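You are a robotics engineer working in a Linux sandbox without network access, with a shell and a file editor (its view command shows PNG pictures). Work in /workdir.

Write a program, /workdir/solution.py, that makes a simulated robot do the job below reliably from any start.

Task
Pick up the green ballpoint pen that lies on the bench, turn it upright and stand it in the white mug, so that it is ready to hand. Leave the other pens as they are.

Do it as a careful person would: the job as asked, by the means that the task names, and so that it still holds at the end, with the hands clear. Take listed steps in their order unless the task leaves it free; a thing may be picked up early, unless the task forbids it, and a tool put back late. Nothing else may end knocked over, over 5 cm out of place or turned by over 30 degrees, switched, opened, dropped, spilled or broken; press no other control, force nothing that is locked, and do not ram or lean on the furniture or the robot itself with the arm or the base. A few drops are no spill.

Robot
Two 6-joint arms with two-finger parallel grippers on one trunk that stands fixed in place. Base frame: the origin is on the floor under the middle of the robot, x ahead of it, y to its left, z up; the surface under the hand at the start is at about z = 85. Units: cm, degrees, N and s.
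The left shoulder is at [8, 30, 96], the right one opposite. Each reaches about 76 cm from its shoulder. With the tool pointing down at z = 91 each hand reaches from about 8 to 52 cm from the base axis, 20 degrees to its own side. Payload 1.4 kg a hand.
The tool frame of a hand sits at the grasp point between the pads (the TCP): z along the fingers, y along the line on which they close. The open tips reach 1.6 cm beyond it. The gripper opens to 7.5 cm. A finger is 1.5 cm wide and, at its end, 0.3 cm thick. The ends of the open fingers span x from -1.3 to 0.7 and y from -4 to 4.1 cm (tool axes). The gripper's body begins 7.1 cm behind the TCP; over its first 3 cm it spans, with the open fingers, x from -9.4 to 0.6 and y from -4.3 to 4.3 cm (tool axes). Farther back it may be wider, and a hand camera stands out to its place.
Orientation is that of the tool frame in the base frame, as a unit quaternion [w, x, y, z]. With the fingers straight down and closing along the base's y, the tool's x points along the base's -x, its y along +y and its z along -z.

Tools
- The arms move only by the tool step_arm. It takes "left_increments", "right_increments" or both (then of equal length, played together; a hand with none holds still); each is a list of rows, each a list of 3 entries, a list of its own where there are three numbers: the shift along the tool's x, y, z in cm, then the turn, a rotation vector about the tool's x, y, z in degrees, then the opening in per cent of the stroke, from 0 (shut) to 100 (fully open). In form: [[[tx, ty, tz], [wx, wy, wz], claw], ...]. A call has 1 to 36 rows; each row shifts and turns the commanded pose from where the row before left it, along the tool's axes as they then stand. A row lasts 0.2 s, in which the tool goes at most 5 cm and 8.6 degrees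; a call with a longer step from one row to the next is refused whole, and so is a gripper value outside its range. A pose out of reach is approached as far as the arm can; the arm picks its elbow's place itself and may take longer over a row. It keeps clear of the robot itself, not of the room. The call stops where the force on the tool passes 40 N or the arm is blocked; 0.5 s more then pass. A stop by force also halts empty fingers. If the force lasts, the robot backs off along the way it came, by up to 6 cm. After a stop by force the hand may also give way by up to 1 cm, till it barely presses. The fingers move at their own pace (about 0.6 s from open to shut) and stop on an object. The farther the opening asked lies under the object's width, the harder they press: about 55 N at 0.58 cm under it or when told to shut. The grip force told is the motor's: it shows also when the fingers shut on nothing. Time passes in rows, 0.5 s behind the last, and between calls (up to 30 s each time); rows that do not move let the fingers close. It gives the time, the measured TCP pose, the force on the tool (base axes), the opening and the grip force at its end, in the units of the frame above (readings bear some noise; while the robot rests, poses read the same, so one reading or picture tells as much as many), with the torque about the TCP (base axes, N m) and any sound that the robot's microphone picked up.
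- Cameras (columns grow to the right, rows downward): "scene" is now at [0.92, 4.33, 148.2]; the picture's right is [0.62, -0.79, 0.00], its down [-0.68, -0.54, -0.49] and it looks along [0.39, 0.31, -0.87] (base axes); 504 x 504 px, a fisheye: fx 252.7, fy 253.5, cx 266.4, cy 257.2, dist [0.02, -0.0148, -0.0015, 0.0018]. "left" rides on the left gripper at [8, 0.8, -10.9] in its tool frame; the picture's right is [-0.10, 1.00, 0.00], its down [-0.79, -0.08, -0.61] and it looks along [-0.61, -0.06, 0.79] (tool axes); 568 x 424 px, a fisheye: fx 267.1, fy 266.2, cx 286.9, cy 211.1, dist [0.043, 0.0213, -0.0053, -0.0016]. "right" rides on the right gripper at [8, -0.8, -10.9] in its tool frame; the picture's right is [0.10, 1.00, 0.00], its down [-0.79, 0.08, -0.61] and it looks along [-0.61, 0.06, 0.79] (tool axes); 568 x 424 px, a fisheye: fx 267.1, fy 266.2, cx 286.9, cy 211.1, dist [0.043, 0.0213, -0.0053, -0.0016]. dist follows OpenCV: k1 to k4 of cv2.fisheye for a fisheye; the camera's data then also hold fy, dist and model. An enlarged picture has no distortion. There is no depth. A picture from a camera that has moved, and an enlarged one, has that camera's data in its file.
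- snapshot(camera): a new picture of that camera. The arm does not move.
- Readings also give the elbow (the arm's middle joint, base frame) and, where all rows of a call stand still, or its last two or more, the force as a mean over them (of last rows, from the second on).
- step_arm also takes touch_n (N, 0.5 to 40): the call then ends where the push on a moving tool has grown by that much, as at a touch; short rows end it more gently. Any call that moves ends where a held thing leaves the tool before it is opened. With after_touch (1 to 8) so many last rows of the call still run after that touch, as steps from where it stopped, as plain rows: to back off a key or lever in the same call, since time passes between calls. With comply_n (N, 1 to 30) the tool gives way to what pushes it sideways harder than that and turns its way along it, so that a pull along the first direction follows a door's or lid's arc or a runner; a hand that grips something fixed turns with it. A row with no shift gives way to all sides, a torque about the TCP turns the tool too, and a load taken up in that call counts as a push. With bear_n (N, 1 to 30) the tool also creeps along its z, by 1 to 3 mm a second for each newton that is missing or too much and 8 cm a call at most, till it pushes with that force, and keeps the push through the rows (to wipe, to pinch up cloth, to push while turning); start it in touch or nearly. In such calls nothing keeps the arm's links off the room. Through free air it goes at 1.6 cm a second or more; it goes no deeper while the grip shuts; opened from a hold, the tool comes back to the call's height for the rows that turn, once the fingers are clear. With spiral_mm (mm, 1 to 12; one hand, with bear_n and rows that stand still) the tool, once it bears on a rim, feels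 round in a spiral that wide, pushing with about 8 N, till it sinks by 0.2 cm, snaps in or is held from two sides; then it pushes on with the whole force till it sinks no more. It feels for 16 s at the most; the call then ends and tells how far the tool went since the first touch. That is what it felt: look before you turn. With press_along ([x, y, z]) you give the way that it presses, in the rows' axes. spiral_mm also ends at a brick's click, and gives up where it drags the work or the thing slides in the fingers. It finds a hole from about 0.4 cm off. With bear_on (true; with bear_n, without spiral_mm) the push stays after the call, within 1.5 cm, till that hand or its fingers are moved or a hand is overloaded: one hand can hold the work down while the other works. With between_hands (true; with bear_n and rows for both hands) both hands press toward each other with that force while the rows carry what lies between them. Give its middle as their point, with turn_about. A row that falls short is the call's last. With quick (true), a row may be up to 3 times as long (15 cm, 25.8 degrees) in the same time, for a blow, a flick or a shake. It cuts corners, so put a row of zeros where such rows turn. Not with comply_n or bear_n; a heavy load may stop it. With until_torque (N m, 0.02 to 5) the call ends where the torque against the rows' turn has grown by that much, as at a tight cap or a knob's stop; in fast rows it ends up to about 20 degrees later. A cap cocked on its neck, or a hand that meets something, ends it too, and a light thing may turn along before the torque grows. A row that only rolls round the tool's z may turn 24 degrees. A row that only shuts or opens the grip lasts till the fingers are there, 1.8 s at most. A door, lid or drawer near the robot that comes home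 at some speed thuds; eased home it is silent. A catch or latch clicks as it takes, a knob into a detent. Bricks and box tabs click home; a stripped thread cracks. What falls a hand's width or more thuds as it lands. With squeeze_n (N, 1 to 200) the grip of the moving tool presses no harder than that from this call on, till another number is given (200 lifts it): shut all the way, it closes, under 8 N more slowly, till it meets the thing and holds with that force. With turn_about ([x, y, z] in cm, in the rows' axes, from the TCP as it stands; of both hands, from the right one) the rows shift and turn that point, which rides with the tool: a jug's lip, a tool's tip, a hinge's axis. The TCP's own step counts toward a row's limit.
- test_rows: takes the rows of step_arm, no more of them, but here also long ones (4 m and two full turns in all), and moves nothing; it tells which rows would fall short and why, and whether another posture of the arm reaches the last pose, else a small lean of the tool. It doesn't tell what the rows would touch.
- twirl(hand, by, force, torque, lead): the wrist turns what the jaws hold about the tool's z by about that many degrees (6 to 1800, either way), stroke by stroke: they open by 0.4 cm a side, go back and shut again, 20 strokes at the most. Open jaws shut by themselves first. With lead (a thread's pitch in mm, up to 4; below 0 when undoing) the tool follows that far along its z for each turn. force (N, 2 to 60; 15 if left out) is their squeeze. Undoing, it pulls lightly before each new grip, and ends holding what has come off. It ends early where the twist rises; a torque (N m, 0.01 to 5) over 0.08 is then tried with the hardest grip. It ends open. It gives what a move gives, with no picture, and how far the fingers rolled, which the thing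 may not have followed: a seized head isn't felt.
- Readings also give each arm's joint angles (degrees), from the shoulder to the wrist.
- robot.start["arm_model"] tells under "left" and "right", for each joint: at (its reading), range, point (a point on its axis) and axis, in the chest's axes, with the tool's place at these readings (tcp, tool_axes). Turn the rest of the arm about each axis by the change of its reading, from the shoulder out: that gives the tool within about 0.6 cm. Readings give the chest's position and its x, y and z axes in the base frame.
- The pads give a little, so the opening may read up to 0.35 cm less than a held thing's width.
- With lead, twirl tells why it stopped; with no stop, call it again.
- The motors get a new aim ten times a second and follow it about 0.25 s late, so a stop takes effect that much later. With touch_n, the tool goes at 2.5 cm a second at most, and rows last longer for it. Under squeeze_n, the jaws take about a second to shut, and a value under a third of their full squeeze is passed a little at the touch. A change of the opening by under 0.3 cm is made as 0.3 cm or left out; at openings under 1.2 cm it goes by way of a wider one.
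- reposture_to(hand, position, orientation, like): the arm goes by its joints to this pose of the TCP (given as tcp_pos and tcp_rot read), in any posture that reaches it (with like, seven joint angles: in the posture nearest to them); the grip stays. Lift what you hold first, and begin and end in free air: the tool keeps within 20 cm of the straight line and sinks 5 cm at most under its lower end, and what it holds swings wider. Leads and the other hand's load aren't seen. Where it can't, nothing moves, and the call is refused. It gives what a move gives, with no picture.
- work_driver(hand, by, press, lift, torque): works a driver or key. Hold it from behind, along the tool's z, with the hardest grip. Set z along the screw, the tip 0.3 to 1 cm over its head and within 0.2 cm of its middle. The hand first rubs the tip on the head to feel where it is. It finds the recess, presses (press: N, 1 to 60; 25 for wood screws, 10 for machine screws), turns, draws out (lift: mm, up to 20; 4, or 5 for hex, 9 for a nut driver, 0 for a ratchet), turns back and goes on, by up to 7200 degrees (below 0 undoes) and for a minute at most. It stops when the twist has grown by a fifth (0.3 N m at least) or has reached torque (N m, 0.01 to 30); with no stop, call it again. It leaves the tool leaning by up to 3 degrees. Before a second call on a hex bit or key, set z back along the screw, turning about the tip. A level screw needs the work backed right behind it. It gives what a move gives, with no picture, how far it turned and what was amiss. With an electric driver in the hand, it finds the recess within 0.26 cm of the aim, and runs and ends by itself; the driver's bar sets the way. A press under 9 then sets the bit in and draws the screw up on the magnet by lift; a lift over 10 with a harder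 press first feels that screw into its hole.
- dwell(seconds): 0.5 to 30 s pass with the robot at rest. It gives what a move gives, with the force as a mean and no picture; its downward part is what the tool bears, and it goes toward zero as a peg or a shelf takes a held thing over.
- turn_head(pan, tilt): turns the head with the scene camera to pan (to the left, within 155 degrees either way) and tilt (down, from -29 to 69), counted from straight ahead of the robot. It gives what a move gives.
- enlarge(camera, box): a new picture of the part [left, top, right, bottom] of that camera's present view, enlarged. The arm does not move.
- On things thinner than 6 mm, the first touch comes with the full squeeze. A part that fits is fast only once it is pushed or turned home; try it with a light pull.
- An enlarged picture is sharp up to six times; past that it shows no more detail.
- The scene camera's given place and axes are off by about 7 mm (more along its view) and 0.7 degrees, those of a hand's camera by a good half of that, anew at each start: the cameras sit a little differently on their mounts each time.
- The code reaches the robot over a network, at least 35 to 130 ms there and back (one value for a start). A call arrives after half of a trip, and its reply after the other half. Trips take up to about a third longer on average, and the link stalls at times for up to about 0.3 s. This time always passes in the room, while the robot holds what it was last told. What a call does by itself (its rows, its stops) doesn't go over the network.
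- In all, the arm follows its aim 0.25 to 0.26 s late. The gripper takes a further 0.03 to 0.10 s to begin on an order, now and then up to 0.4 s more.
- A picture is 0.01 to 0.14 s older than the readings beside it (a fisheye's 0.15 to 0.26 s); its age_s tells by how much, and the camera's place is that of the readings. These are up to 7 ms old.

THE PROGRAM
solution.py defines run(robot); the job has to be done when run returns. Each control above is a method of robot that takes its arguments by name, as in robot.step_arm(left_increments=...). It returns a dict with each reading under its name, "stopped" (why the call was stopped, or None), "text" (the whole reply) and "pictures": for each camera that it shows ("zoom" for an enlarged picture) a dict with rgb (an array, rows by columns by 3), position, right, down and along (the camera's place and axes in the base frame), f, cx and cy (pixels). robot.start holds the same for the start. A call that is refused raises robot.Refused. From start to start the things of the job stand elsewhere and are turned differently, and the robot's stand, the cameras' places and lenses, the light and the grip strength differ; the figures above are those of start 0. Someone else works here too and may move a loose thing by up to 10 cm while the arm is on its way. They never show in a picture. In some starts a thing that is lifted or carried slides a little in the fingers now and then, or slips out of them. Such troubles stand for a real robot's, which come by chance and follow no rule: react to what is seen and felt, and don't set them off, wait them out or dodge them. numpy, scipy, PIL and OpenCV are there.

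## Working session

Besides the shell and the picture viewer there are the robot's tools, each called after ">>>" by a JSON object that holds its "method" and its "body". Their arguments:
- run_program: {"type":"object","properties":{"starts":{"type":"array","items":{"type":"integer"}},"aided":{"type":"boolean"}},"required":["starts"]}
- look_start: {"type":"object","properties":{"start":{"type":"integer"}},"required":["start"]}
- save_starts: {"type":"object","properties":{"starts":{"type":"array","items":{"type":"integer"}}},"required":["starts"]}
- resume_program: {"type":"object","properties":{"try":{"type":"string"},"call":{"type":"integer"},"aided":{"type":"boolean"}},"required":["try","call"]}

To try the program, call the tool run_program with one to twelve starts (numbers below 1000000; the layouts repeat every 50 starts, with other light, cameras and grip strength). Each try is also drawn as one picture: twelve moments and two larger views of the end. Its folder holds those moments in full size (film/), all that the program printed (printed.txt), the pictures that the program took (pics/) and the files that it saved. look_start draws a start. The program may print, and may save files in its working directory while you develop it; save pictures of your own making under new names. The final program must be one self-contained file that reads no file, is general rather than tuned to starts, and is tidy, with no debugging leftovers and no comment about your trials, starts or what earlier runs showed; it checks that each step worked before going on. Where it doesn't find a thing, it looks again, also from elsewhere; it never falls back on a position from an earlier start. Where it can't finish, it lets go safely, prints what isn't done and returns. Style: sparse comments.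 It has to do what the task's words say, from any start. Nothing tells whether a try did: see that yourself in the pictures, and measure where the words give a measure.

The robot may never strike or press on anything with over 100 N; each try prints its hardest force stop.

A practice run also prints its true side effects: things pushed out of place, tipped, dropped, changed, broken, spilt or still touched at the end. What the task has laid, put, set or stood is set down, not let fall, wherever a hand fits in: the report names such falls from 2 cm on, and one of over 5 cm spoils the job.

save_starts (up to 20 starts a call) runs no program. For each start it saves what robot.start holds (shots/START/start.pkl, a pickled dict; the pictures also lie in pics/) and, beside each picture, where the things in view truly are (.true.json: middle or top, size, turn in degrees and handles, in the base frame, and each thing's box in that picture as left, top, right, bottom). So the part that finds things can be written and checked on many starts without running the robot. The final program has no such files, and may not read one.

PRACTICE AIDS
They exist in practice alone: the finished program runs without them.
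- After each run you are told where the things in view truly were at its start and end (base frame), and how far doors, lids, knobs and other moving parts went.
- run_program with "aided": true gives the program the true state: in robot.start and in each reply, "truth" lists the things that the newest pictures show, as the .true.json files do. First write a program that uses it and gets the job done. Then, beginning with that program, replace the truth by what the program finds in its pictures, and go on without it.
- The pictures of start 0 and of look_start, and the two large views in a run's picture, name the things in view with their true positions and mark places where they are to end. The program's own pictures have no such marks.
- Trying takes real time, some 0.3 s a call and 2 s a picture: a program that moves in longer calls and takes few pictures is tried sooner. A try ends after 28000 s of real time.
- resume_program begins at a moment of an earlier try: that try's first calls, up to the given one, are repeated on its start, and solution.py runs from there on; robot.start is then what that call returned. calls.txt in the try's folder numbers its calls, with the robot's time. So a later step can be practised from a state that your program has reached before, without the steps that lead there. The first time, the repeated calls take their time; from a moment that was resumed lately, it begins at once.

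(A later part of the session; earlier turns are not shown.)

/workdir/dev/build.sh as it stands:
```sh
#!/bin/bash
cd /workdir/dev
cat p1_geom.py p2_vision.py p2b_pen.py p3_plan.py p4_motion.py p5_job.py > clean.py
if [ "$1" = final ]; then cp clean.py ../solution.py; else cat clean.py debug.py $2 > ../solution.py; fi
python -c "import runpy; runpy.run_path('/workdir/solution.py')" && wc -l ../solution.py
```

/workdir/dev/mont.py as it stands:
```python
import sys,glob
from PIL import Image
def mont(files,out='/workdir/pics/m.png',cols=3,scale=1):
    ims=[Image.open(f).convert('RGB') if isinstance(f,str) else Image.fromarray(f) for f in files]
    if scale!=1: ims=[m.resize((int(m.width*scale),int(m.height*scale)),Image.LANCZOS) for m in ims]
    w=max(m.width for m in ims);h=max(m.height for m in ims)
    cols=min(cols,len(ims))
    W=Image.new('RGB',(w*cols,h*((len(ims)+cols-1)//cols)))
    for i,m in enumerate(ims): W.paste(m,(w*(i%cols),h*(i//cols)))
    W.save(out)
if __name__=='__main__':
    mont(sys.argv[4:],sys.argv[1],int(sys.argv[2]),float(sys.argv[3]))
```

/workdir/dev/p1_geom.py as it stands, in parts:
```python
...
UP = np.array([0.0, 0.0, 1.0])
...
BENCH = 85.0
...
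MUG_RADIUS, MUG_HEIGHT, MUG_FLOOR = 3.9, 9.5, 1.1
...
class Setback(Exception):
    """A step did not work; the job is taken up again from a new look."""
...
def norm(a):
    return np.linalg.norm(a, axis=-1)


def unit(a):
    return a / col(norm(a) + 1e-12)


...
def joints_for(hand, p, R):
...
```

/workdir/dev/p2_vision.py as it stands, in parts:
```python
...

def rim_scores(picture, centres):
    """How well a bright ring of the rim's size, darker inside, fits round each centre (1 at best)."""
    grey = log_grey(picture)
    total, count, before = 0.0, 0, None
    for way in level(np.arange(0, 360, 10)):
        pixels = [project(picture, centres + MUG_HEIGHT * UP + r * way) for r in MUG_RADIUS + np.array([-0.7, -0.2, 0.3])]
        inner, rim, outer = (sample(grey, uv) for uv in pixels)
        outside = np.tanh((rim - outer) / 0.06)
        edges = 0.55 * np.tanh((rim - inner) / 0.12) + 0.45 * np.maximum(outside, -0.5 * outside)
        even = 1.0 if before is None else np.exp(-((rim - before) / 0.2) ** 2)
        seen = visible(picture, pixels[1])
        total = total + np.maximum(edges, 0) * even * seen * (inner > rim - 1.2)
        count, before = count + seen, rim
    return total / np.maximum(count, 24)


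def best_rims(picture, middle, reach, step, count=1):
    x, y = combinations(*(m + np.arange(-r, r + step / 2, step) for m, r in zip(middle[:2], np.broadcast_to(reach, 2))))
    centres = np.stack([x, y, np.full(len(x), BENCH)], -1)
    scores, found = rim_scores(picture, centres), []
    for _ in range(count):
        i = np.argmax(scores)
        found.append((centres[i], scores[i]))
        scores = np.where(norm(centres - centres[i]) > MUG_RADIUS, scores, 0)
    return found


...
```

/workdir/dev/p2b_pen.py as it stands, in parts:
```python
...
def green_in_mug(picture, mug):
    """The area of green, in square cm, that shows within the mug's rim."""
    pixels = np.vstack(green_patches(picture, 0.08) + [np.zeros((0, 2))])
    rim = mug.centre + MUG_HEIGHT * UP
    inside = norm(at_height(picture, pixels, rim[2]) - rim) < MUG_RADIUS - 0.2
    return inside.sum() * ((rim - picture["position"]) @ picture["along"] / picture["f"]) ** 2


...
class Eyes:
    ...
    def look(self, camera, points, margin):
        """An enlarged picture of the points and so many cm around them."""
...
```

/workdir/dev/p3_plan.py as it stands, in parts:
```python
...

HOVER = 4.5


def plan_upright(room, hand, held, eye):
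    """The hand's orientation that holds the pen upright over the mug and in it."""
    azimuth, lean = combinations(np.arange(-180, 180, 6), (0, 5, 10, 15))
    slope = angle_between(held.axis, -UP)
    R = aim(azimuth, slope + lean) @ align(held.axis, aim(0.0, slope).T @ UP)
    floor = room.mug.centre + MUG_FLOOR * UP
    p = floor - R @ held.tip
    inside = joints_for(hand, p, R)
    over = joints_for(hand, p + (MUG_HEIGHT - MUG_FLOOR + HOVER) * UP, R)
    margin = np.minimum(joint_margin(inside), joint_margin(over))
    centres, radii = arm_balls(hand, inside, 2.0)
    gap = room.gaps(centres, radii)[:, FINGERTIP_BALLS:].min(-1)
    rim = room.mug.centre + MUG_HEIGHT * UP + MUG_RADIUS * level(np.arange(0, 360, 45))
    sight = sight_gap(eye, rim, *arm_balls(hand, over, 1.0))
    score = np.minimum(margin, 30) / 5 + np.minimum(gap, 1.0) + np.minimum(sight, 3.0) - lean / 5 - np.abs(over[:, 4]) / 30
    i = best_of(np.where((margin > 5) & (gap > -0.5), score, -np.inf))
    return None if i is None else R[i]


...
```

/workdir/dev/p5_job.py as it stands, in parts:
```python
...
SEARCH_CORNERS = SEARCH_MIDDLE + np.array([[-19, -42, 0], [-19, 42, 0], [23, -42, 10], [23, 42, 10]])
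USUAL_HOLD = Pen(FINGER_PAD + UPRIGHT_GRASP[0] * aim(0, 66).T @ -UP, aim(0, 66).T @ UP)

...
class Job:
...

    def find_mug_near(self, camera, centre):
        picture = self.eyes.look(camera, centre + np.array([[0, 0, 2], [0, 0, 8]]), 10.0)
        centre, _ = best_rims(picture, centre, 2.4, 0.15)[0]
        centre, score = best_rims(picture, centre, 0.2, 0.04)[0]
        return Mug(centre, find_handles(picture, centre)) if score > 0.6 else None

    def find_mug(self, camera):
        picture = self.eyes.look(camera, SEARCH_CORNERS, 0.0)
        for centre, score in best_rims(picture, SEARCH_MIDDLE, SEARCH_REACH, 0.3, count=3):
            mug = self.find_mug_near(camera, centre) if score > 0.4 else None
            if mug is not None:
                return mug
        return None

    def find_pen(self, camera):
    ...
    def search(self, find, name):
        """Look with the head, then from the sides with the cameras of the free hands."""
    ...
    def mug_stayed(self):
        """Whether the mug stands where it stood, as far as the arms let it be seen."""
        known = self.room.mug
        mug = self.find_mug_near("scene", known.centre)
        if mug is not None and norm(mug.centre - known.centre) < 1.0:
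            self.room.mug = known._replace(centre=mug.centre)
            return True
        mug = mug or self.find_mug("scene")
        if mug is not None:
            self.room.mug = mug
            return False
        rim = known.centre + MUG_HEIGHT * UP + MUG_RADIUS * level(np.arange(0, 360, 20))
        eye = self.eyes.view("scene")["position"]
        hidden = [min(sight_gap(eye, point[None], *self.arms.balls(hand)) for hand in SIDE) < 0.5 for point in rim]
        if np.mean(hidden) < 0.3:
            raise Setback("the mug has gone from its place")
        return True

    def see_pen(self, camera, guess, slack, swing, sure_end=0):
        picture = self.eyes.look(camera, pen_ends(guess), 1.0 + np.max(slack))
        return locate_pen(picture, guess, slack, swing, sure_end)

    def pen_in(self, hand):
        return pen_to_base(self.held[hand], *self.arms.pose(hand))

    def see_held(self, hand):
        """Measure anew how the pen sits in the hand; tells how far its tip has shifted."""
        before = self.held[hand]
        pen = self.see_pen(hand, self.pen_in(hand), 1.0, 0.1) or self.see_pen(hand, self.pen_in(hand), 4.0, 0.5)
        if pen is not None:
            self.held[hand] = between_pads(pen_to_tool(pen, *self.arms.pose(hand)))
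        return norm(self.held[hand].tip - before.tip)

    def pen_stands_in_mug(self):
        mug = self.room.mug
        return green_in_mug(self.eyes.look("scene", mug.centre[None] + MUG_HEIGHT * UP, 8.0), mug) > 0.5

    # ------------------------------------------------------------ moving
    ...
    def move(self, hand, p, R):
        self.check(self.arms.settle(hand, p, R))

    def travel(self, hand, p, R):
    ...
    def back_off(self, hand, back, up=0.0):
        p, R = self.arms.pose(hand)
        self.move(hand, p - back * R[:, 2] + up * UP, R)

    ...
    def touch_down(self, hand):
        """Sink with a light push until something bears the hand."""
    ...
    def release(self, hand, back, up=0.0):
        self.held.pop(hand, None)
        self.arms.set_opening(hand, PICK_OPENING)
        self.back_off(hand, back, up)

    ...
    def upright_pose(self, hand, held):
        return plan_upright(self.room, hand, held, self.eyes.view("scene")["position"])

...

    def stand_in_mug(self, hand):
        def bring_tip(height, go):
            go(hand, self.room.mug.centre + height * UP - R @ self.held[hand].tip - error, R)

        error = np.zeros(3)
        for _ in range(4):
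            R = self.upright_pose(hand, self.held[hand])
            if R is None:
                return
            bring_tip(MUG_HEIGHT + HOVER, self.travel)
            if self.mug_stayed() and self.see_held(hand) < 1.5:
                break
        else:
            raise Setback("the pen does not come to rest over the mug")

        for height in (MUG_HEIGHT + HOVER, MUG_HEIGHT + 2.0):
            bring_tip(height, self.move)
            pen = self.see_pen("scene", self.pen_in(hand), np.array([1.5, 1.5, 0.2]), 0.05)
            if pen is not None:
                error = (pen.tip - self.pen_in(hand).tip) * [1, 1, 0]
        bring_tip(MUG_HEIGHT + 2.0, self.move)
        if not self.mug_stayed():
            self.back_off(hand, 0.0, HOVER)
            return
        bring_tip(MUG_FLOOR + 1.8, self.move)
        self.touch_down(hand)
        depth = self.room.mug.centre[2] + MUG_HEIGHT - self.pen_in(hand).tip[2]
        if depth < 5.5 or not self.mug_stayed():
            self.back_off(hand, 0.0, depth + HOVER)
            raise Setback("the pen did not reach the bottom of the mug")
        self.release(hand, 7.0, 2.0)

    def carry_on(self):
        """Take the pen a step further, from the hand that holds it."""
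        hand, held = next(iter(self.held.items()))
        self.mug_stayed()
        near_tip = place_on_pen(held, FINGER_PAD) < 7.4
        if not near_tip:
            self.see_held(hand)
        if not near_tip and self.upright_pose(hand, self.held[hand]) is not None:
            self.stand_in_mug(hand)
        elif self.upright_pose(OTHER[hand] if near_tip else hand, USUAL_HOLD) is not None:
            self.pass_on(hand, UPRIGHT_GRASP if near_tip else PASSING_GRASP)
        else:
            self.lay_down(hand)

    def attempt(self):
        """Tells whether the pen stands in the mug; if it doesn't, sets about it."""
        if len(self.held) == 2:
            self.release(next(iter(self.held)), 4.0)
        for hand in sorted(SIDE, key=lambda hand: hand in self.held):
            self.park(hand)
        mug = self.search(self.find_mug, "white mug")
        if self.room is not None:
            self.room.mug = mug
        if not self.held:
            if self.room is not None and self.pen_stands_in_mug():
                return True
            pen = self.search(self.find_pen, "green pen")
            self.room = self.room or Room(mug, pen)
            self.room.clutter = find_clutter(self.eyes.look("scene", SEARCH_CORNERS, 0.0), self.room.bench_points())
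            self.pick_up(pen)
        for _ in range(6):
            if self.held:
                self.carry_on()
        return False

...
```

```bash
cd /workdir; wc -l dev/p*.py dev/debug.py; cat runs/010_start1/trace.txt; sed -n 1,75p runs/010_start4/trace.txt | tail -32
```

```text
  219 dev/p1_geom.py
  110 dev/p2_vision.py
  204 dev/p2b_pen.py
  192 dev/p3_plan.py
   78 dev/p4_motion.py
  353 dev/p5_job.py
  122 dev/debug.py
 1278 total
> attempt call 0 t 0.0
  > park left call 0 t 0.0
  > park right call 1 t 3.0
  find_mug_near scene [55.5  9.3 85. ] -> Mug([55.5   9.41] [168. 171.]) | true ([55.87 10.44 85.  ], 169.0) pic 1
  find_pen scene -> Pen(c [60.67 -6.3  85.59] ax [1.   0.01 0.  ]) | true ([60.6 -5.1 85.8], None) pic 3
  > pick_up Pen(c [60.67 -6.3  85.59] ax [1.   0.01 0.  ]) call 11 t 8.9
    choose_pick Pen(c [60.67 -6.3  85.59] ax [1.   0.01 0.  ]) -> (right, 4.2, R(z [ 0.56  0.01 -0.83] y [-0.01  1.    0.  ])) | true  pic 4
    > travel right [56.55 -6.35 93.78] R(z [ 0.56  0.01 -0.83] y [-0.01  1.    0.  ]) call 11 t 8.9
      move right [56.62 -6.22 93.65] err [ 0.07  0.13 -0.13] w 3.37 F [-6.9, -5.3, -2.9]  call 13
    see_pen right Pen(c [60.67 -6.3  85.59] ax [1.   0.01 0.  ]) -> Pen(c [60.62 -4.58 85.81] ax [ 1.   -0.01  0.03]) | true ([60.6 -5.1 85.8], [1.   0.01 0.  ]) pic 5
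      find_mug_near scene [55.5   9.41 85.  ] -> Mug([55.5   9.45] [168. 171.]) | true ([55.87 10.44 85.  ], 169.0) pic 6
    mug_stayed -> True | true  pic 6
    move right [57.93 -4.71 89.04] err [ 0.03 -0.15  0.17] w 3.37 F [-4.5, -2.9, -0.6]  call 17
    see_pen right Pen(c [60.62 -4.58 85.81] ax [ 1.   -0.01  0.03]) -> Pen(c [60.41 -4.56 85.8 ] ax [ 1.   -0.01  0.03]) | true ([60.6 -5.1 85.8], [1.   0.01 0.  ]) pic 7
    move right [57.53 -4.6  87.9 ] err [-0.15 -0.07 -0.76] w 3.37 F [4.5, 1.4, -1.8]  call 21
    touch_down right [57.69 -4.46 86.98]  w 3.36 F [7.3, 4.4, 3.7]  call 22
    see_pen right Pen(c [60.41 -4.56 85.8 ] ax [ 1.   -0.01  0.03]) -> Pen(c [59.87 -4.58 85.94] ax [ 1.   -0.01  0.  ]) | true ([60.6 -5.1 85.8], [1.   0.01 0.  ]) pic 8
    grip right [57.82 -4.19 86.96]  w 0.86 F [6.2, 2.9, 1.8] Pen(c [-1.12 -0.    2.  ] ax [-0.83 -0.    0.56]) call 24
    move right [55.75 -4.12 91.54] err [-0.07  0.07  0.58] w 0.86 F [-7.5, -5.3, -2.8]  call 27
    find_mug_near scene [55.45 11.21 85.  ] -> Mug([55.41 11.17] [168. 171.]) | true ([55.87 10.44 85.  ], 169.0) pic 9
  mug_stayed -> True | true  pic 9
  > pass_on right (11.3, (60, 66, 72)) call 28 t 27.6
    > travel right [52.32 -5.95 97.55] R(z [ 0.64  0.64 -0.42] y [-0.71  0.71  0.  ]) call 28 t 27.6
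      move right [52.41 -5.89 97.41] err [ 0.09  0.06 -0.14] w 0.86 F [2.0, 0.9, -1.3]  call 30
    > travel left [ 54.18   3.06 102.28] R(z [ 0.46 -0.79 -0.41] y [ 0.17  0.53 -0.83]) call 30 t 32.6
      move left [ 54.27   3.08 102.25] err [ 0.09  0.02 -0.03] w 4.5 F [-6.2, 1.7, -1.7]  call 32
    see_pen left Pen(c [54.02 -4.27 97.57] ax [0.61 0.61 0.51]) -> Pen(c [53.78 -3.92 98.68] ax [0.55 0.61 0.57]) | true ([54.3 -4.  97.9], [0.58 0.64 0.5 ]) pic 10
    move left [ 53.94   2.39 103.4 ] err [ 0.04 -0.08  0.17] w 4.5 F [5.0, -1.2, 1.6]  call 37
    move left [ 56.25  -0.9  101.38] err [ 0.04  0.02 -0.02] w 4.5 F [-7.0, 3.3, -1.9]  call 39
    see_pen left Pen(c [53.78 -3.92 98.68] ax [0.55 0.61 0.57]) -> Pen(c [53.8  -4.03 98.67] ax [0.55 0.61 0.56]) | true ([54.3 -4.  97.9], [0.59 0.63 0.51]) pic 11
    grip left [ 56.23  -1.07 101.52]  w 1.33 F [-4.9, 1.6, -0.7] Pen(c [4.26 0.   2.15] ax [-0.91 -0.   -0.41]) call 41
      move right [49.65 -8.5  99.16] err [-0.13 -0.02 -0.05] w 3.36 F [-3.3, 0.3, -1.1]  call 45
    release right [49.65 -8.5  99.16]  w 3.36 F [-3.3, 0.3, -1.1]  call 45
    > park right call 45 t 49.5
      > travel right [ 36. -36. 103.] R(z [ 0.5   0.   -0.87] y [0. 1. 0.]) call 45 t 49.5
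        move right [ 36.05 -36.07 102.98] err [ 0.05 -0.07 -0.02] w 3.36 F [-0.8, 0.6, -3.6]  call 47
    find_mug_near scene [55.41 11.17 85.  ] -> Mug([55.41 11.43] [ 171.  174. -144. -141.]) | true ([55.87 10.44 85.  ], 169.0) pic 12
  mug_stayed -> True | true  pic 12
    see_pen left Pen(c [53.79 -4.15 98.81] ax [0.56 0.62 0.56]) -> Pen(c [53.82 -3.93 98.52] ax [0.56 0.6  0.57]) | true ([54.2 -4.  97.7], [0.59 0.62 0.51]) pic 13
  see_held left -> 0.14 | true  pic 13
  > stand_in_mug left call 49 t 53.6
    > travel left [ 55.16  11.52 110.12] R(z [ 0.87 -0.28 -0.39] y [0.31 0.95 0.  ]) call 49 t 53.6
      move left [ 55.17  11.47 110.19] err [ 0.01 -0.05  0.07] w 1.32 F [6.4, -2.6, 2.6]  call 51
      find_mug_near scene [55.41 11.43 85.  ] -> Mug([55.46 11.25] [171.]) | true ([55.87 10.44 85.  ], 169.0) pic 14
    mug_stayed -> True | true  pic 14
      see_pen left Pen(c [ 55.44  11.39 105.42] ax [-0. -0.  1.]) -> Pen(c [ 55.7   11.68 105.27] ax [-0.02 -0.01  1.  ]) | true ([ 55.7  11.7 103.9], [0.04 0.01 1.  ]) pic 15
    see_held left -> 0.28 | true  pic 15
    move left [ 55.17  11.47 110.19] err [ 0.19  0.06 -0.08] w 1.32 F [6.4, -2.6, 2.6]  call 53
    see_pen scene Pen(c [ 55.59  11.34 105.27] ax [-0.02  0.    1.  ]) -> Pen(c [ 53.96  12.47 105.24] ax [-0.02 -0.01  1.  ]) | true ([ 55.7  11.7 103.9], [0.04 0.01 1.  ]) pic 16
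    move left [ 56.62  10.16 107.85] err [ 0.02 -0.05  0.08] w 1.32 F [-6.0, 3.2, -2.1]  call 56
    see_pen scene Pen(c [ 57.04  10.02 102.93] ax [-0.02  0.01  1.  ]) -> Pen(c [ 55.67  11.21 102.89] ax [-0.02 -0.    1.  ]) | true ([ 57.2  10.4 101.6], [0.04 0.01 1.  ]) pic 17
    move left [ 56.39  10.1  107.41] err [ 0.06 -0.07 -0.36] w 1.32 F [2.8, -0.9, -0.7]  call 60
      find_mug_near scene [55.46 11.25 85.  ] -> Mug([55.46 11.21] [87. 90. 93. 96.]) | true ([55.87 10.44 85.  ], 169.0) pic 18
    mug_stayed -> True | true  pic 18
    move left [56.26 10.07 99.06] err [-0.07 -0.06 -0.11] w 1.32 F [-3.5, 1.4, 0.4]  call 63
    touch_down left [56.57 10.   98.21]  w 1.32 F [-0.9, 1.1, 2.6]  call 64
      find_mug_near scene [55.46 11.21 85.  ] -> None | true ([55.87 10.44 85.  ], 169.0) pic 19
      find_mug_near scene [55.2 10.8 85. ] -> None | true ([55.87 10.44 85.  ], 169.0) pic 21
      find_mug_near scene [ 75.9 -26.1  85. ] -> None | true ([55.87 10.44 85.  ], 169.0) pic 22
      find_mug_near scene [ 76.2 -30.9  85. ] -> None | true ([55.87 10.44 85.  ], 169.0) pic 23
    mug_stayed -> True | true  pic 23
      move left [ 50.25  11.99 102.31] err [-0.14 -0.02 -0.08] w 3.42 F [3.1, -0.6, 0.3]  call 72
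    release left [ 50.25  11.99 102.31]  w 3.42 F [3.1, -0.6, 0.3]  call 72
> attempt call 72 t 75.4
  > park left call 72 t 75.4
    > travel left [ 36.  36. 103.] R(z [ 0.5   0.   -0.87] y [0. 1. 0.]) call 72 t 75.4
      move left [ 35.85  36.08 103.12] err [-0.15  0.08  0.12] w 3.42 F [-0.6, -1.1, -4.1]  call 74
  > park right call 74 t 79.2
  find_mug_near scene [55.5 11.4 85. ] -> Mug([55.5  11.29] [171.]) | true ([55.87 10.44 85.  ], 169.0) pic 25
  pen_stands_in_mug -> True | true  pic 26
      find_mug_near scene [54.79  0.1  85.  ] -> Mug([54.68 -0.05] [-114. -111.]) | true ([55.18  0.47 85.  ], -111.0) pic 14
    mug_stayed -> True | true  pic 14
      see_pen left Pen(c [ 54.81   0.15 105.31] ax [-0. -0.  1.]) -> Pen(c [ 55.     0.43 105.34] ax [-0.04 -0.01  1.  ]) | true ([ 54.9   0.9 103.2], [ 0.03 -0.01  1.  ]) pic 15
    see_held left -> 0.21 | true  pic 15
    move left [ 54.12   0.15 110.12] err [-0.14 -0.04  0.16] w 1.29 F [5.4, -3.4, 2.3]  call 54
    see_pen scene Pen(c [ 54.4   -0.03 105.51] ax [-0.03  0.02  1.  ]) -> Pen(c [ 52.27   0.51 105.43] ax [-0.03 -0.02  1.  ]) | true ([ 54.4   0.7 103.4], [0.03 0.   1.  ]) pic 16
    move left [ 56.3   -0.67 107.41] err [-0.07 -0.04 -0.05] w 1.29 F [-6.9, 3.3, -3.3]  call 57
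    see_pen scene Pen(c [ 56.53  -0.84 102.8 ] ax [-0.02  0.02  1.  ]) -> Pen(c [ 54.36  -0.49 102.72] ax [-0.02 -0.03  1.  ]) | true ([ 56.4  -0.4 100.8], [0.03 0.   1.  ]) pic 17
    move left [ 56.3   -0.67 107.41] err [-0.11 -0.22 -0.05] w 1.29 F [-6.9, 3.3, -3.3]  call 58
      find_mug_near scene [54.68 -0.05 85.  ] -> Mug([54.79  0.1 ] [-111. -108.]) | true ([55.18  0.47 85.  ], -111.0) pic 18
    mug_stayed -> True | true  pic 18
    move left [56.49 -0.27 98.66] err [-0.03  0.03 -0.2 ] w 1.29 F [3.1, -1.7, 0.8]  call 61
    touch_down left [56.84 -0.43 98.58]  w 1.29 F [-0.8, -0.8, 3.5]  call 62
      find_mug_near scene [54.79  0.1  85.  ] -> Mug([54.45 -0.05] [0. 3. 6. 9.]) | true ([55.18  0.47 85.  ], -111.0) pic 19
    mug_stayed -> True | true  pic 19
      move left [ 51.03   2.95 102.9 ] err [-0.12  0.08 -0.15] w 3.42 F [1.7, -1.6, 0.3]  call 67
    release left [ 51.03   2.95 102.9 ]  w 3.42 F [1.7, -1.6, 0.3]  call 67
> attempt call 67 t 72.8
  > park left call 67 t 72.8
    > travel left [ 36.  36. 103.] R(z [ 0.5   0.   -0.87] y [0. 1. 0.]) call 67 t 72.8
      move left [ 35.89  36.06 103.11] err [-0.11  0.06  0.11] w 3.42 F [2.5, 0.3, 1.6]  call 70
  > park right call 70 t 77.9
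  find_mug_near scene [54.6 -0.  85. ] -> Mug([54.83  0.11] [-111. -108.]) | true ([55.18  0.47 85.  ], -111.0) pic 21
  pen_stands_in_mug -> False | true  pic 22
  find_pen scene -> None | true ([54.7  0.6 91. ], [-0.54  0.16  0.82]) pic 23
  find_pen scene -> None | true ([54.7  0.6 91. ], [-0.54  0.16  0.82]) pic 24
  find_pen left -> None | true ([54.7  0.6 91. ], [-0.54  0.16  0.82]) pic 26
  find_pen right -> None | true ([54.7  0.6 91. ], [-0.54  0.16  0.82]) pic 27
! attempt the green pen is nowhere to be seen
> attempt call 88 t 91.6
  > park left call 88 t 91.6
  > park right call 88 t 91.6
```

View /workdir/runs/010_start4/film.png

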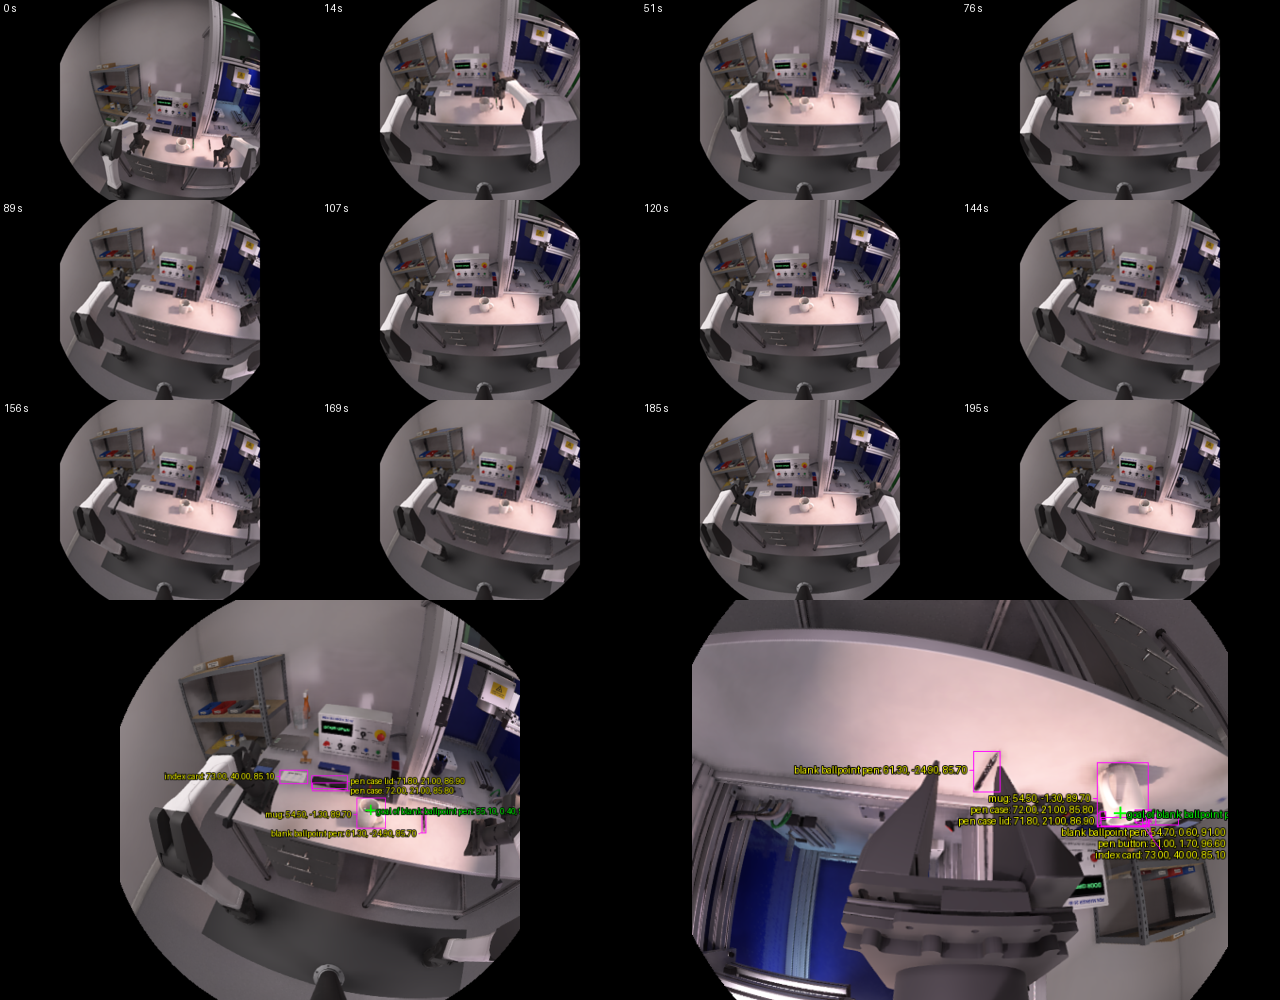

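```bash
cd /workdir/dev; cat > showlog.py <<'E'
import pickle,sys,cv2,numpy as np
from mont import mont
def load(run):
    log=pickle.load(open(f'/workdir/runs/{run}/log.pkl','rb'))
    for l in log:
        for k in ('rgb','open'): l['pic'][k]=cv2.imdecode(l['pic'][k],cv2.IMREAD_UNCHANGED)
    return log
if __name__=='__main__':
    ims=[]; cache={}
    for a in sys.argv[1:]:
        if 'start' in a: log=load(a); run=a; continue
        l=log[int(a.rstrip('m'))]; im=l['pic']['rgb'].copy()
        if a.endswith('m'): im[l['pic']['open']==0,0]=255
        cv2.putText(im,f"{run} {a} {l['cam']}",(5,15),0,.5,(255,255,0)); ims.append(im)
    mont(ims,cols=3,scale=0.8)
E
python showlog.py 010_start4 16 17m 19m 22 010_start1 19m 26
```

```text
(no output)
```

View /workdir/pics/m.png

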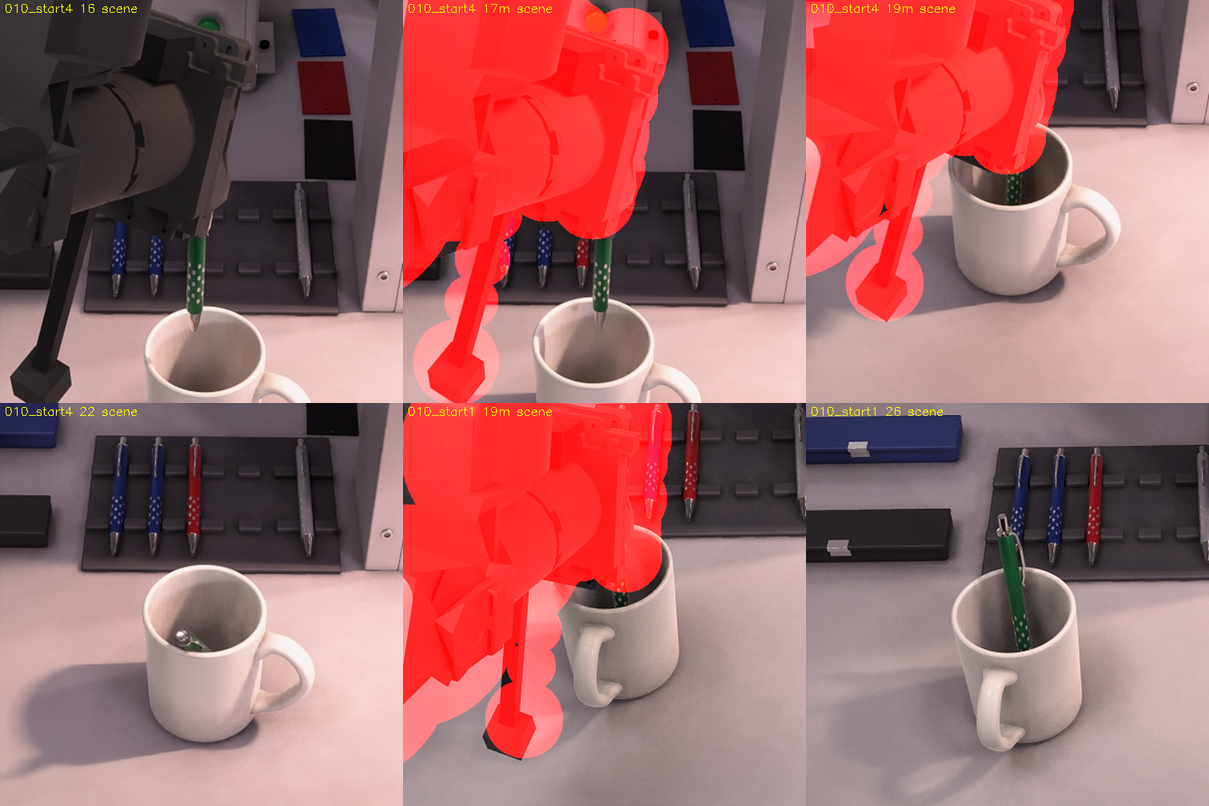

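```bash
cd /workdir/dev; python - <<'E'
s=open('p2_vision.py').read()
s=s.replace("def rim_scores(picture, centres):","def rim_scores(picture, centres, least_seen):").replace("np.maximum(count, 24)","np.maximum(count, 36 * least_seen)")
s=s.replace("def best_rims(picture, middle, reach, step, count=1):","def best_rims(picture, middle, reach, step, count=1, least_seen=0.65):").replace("rim_scores(picture, centres), []","rim_scores(picture, centres, least_seen), []")
open('p2_vision.py','w').write(s)

s=open('p3_plan.py').read()
s=s.replace('''HOVER = 4.5
''','''HOVER = 4.0
# An outstretched hand hangs lower than its readings tell.
SAG = np.array([0.0, 0.0, -1.6])


def tip_place(mug, axis, height):
    """A little to the side to which the pen leans, so that it comes to rest steeply against the rim."""
    return mug.centre + height * UP + 0.6 * unit(axis * [1, 1, 0])
''')
s=s.replace("(0, 5, 10, 15))\n    slope","(-7, 6, 11, 16))\n    slope")
s=s.replace('''    floor = room.mug.centre + MUG_FLOOR * UP
    p = floor - R @ held.tip
    inside = joints_for(hand, p, R)
    over = joints_for(hand, p + (MUG_HEIGHT - MUG_FLOOR + HOVER) * UP, R)''','''    p = tip_place(room.mug, R @ held.axis, MUG_FLOOR) - R @ held.tip
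    inside = joints_for(hand, p, R)
    over = joints_for(hand, p + (MUG_HEIGHT - MUG_FLOOR + HOVER) * UP - SAG, R)''')
s=s.replace("- lean / 5 -","- (lean + 7) / 4 -")
open('p3_plan.py','w').write(s)

s=open('p5_job.py').read()
a=s.index("    def stand_in_mug"); b=s.index("    def carry_on")
s=s[:a]+'''    def stand_in_mug(self, hand):
        def pose(height):
            held = self.held[hand]
            return tip_place(self.room.mug, R @ held.axis, height) - R @ held.tip - error, R

        error, R = SAG, self.upright_pose(hand, self.held[hand])
        self.travel(hand, *pose(MUG_HEIGHT + HOVER))
        if not self.mug_stayed() or self.see_held(hand) > 1.5:
            return
        pen = self.pen_in(hand)
        seen = self.see_pen("scene", pen._replace(tip=pen.tip + SAG), np.array([0.7, 1.2, 0.8]), 0.05)
        if seen is not None:
            error = seen.tip - pen.tip
        self.move(hand, *pose(MUG_HEIGHT + 2.0))
        if not self.mug_stayed():
            return self.back_off(hand, 0.0, HOVER)

        self.move(hand, *pose(MUG_FLOOR + 1.8))
        self.touch_down(hand)
        depth = BENCH + MUG_HEIGHT - (self.pen_in(hand).tip + error)[2]
        if depth < 5.5 or not self.mug_stayed():
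            self.back_off(hand, 0.0, depth + HOVER)
            raise Setback("the pen did not reach the bottom of the mug")
        self.release(hand, 7.0, 2.0)

'''+s[b:]
s=s.replace('''    def find_mug_near(self, camera, centre):
        picture = self.eyes.look(camera, centre + np.array([[0, 0, 2], [0, 0, 8]]), 10.0)
        centre, _ = best_rims(picture, centre, 2.4, 0.15)[0]
        centre, score = best_rims(picture, centre, 0.2, 0.04)[0]
''','''    def find_mug_near(self, camera, centre, least_seen=0.65):
        picture = self.eyes.look(camera, centre + np.array([[0, 0, 2], [0, 0, 8]]), 10.0)
        centre, _ = best_rims(picture, centre, 2.4, 0.15, least_seen=least_seen)[0]
        centre, score = best_rims(picture, centre, 0.2, 0.04, least_seen=least_seen)[0]
''')
s=s.replace('''        mug = self.find_mug_near("scene", known.centre)
        if mug is not None and norm(mug.centre - known.centre) < 1.0:
            self.room.mug = known._replace(centre=mug.centre)
            return True
        mug = mug or self.find_mug("scene")
        if mug is not None:
            self.room.mug = mug
            return False
''','''        mug = self.find_mug_near("scene", known.centre, least_seen=0.33)
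        if mug is None or norm(mug.centre - known.centre) > 1.0:
            mug = self.find_mug("scene")
        if mug is not None:
            stayed = norm(mug.centre - known.centre) <= 1.0
            self.room.mug = known if stayed else mug
            return stayed
''')
s=s.replace('''    def pen_stands_in_mug(self):
        mug = self.room.mug
        return green_in_mug(self.eyes.look("scene", mug.centre[None] + MUG_HEIGHT * UP, 8.0), mug) > 0.5
''','''    def pen_stands_in_mug(self, camera):
        mug = self.room.mug if camera == "scene" else self.find_mug(camera)
        if mug is None:
            return False
        return green_in_mug(self.eyes.look(camera, mug.centre[None] + MUG_HEIGHT * UP, 8.0), mug) > 0.5

    def find_pen_anywhere(self, camera):
        if self.room is not None and self.pen_stands_in_mug(camera):
            return IN_MUG
        return self.find_pen(camera)
''')
s=s.replace('''            if self.room is not None and self.pen_stands_in_mug():
                return True
            pen = self.search(self.find_pen, "green pen")
''','''            pen = self.search(self.find_pen_anywhere, "green pen")
            if pen is IN_MUG:
                return True
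''')
s=s.replace("USUAL_HOLD =","IN_MUG = object()\nUSUAL_HOLD =")
s=s.replace("for _ in range(6):\n            if self.held:","for _ in range(8):\n            if self.held:")
open('p5_job.py','w').write(s)
E
./build.sh; cat > summ.py <<'E'
import sys,glob,re,os
for d in sorted(glob.glob(f'/workdir/runs/{sys.argv[1]}_*'),key=lambda d:int(d.split('start')[1])):
    T=open(d+'/trace.txt').read().split('\n')
    print('==',os.path.basename(d))
    for l in T:
        if re.search(sys.argv[2],l): print('  ',l.strip()[:230])
E
```

```text
1284 ../solution.py
```

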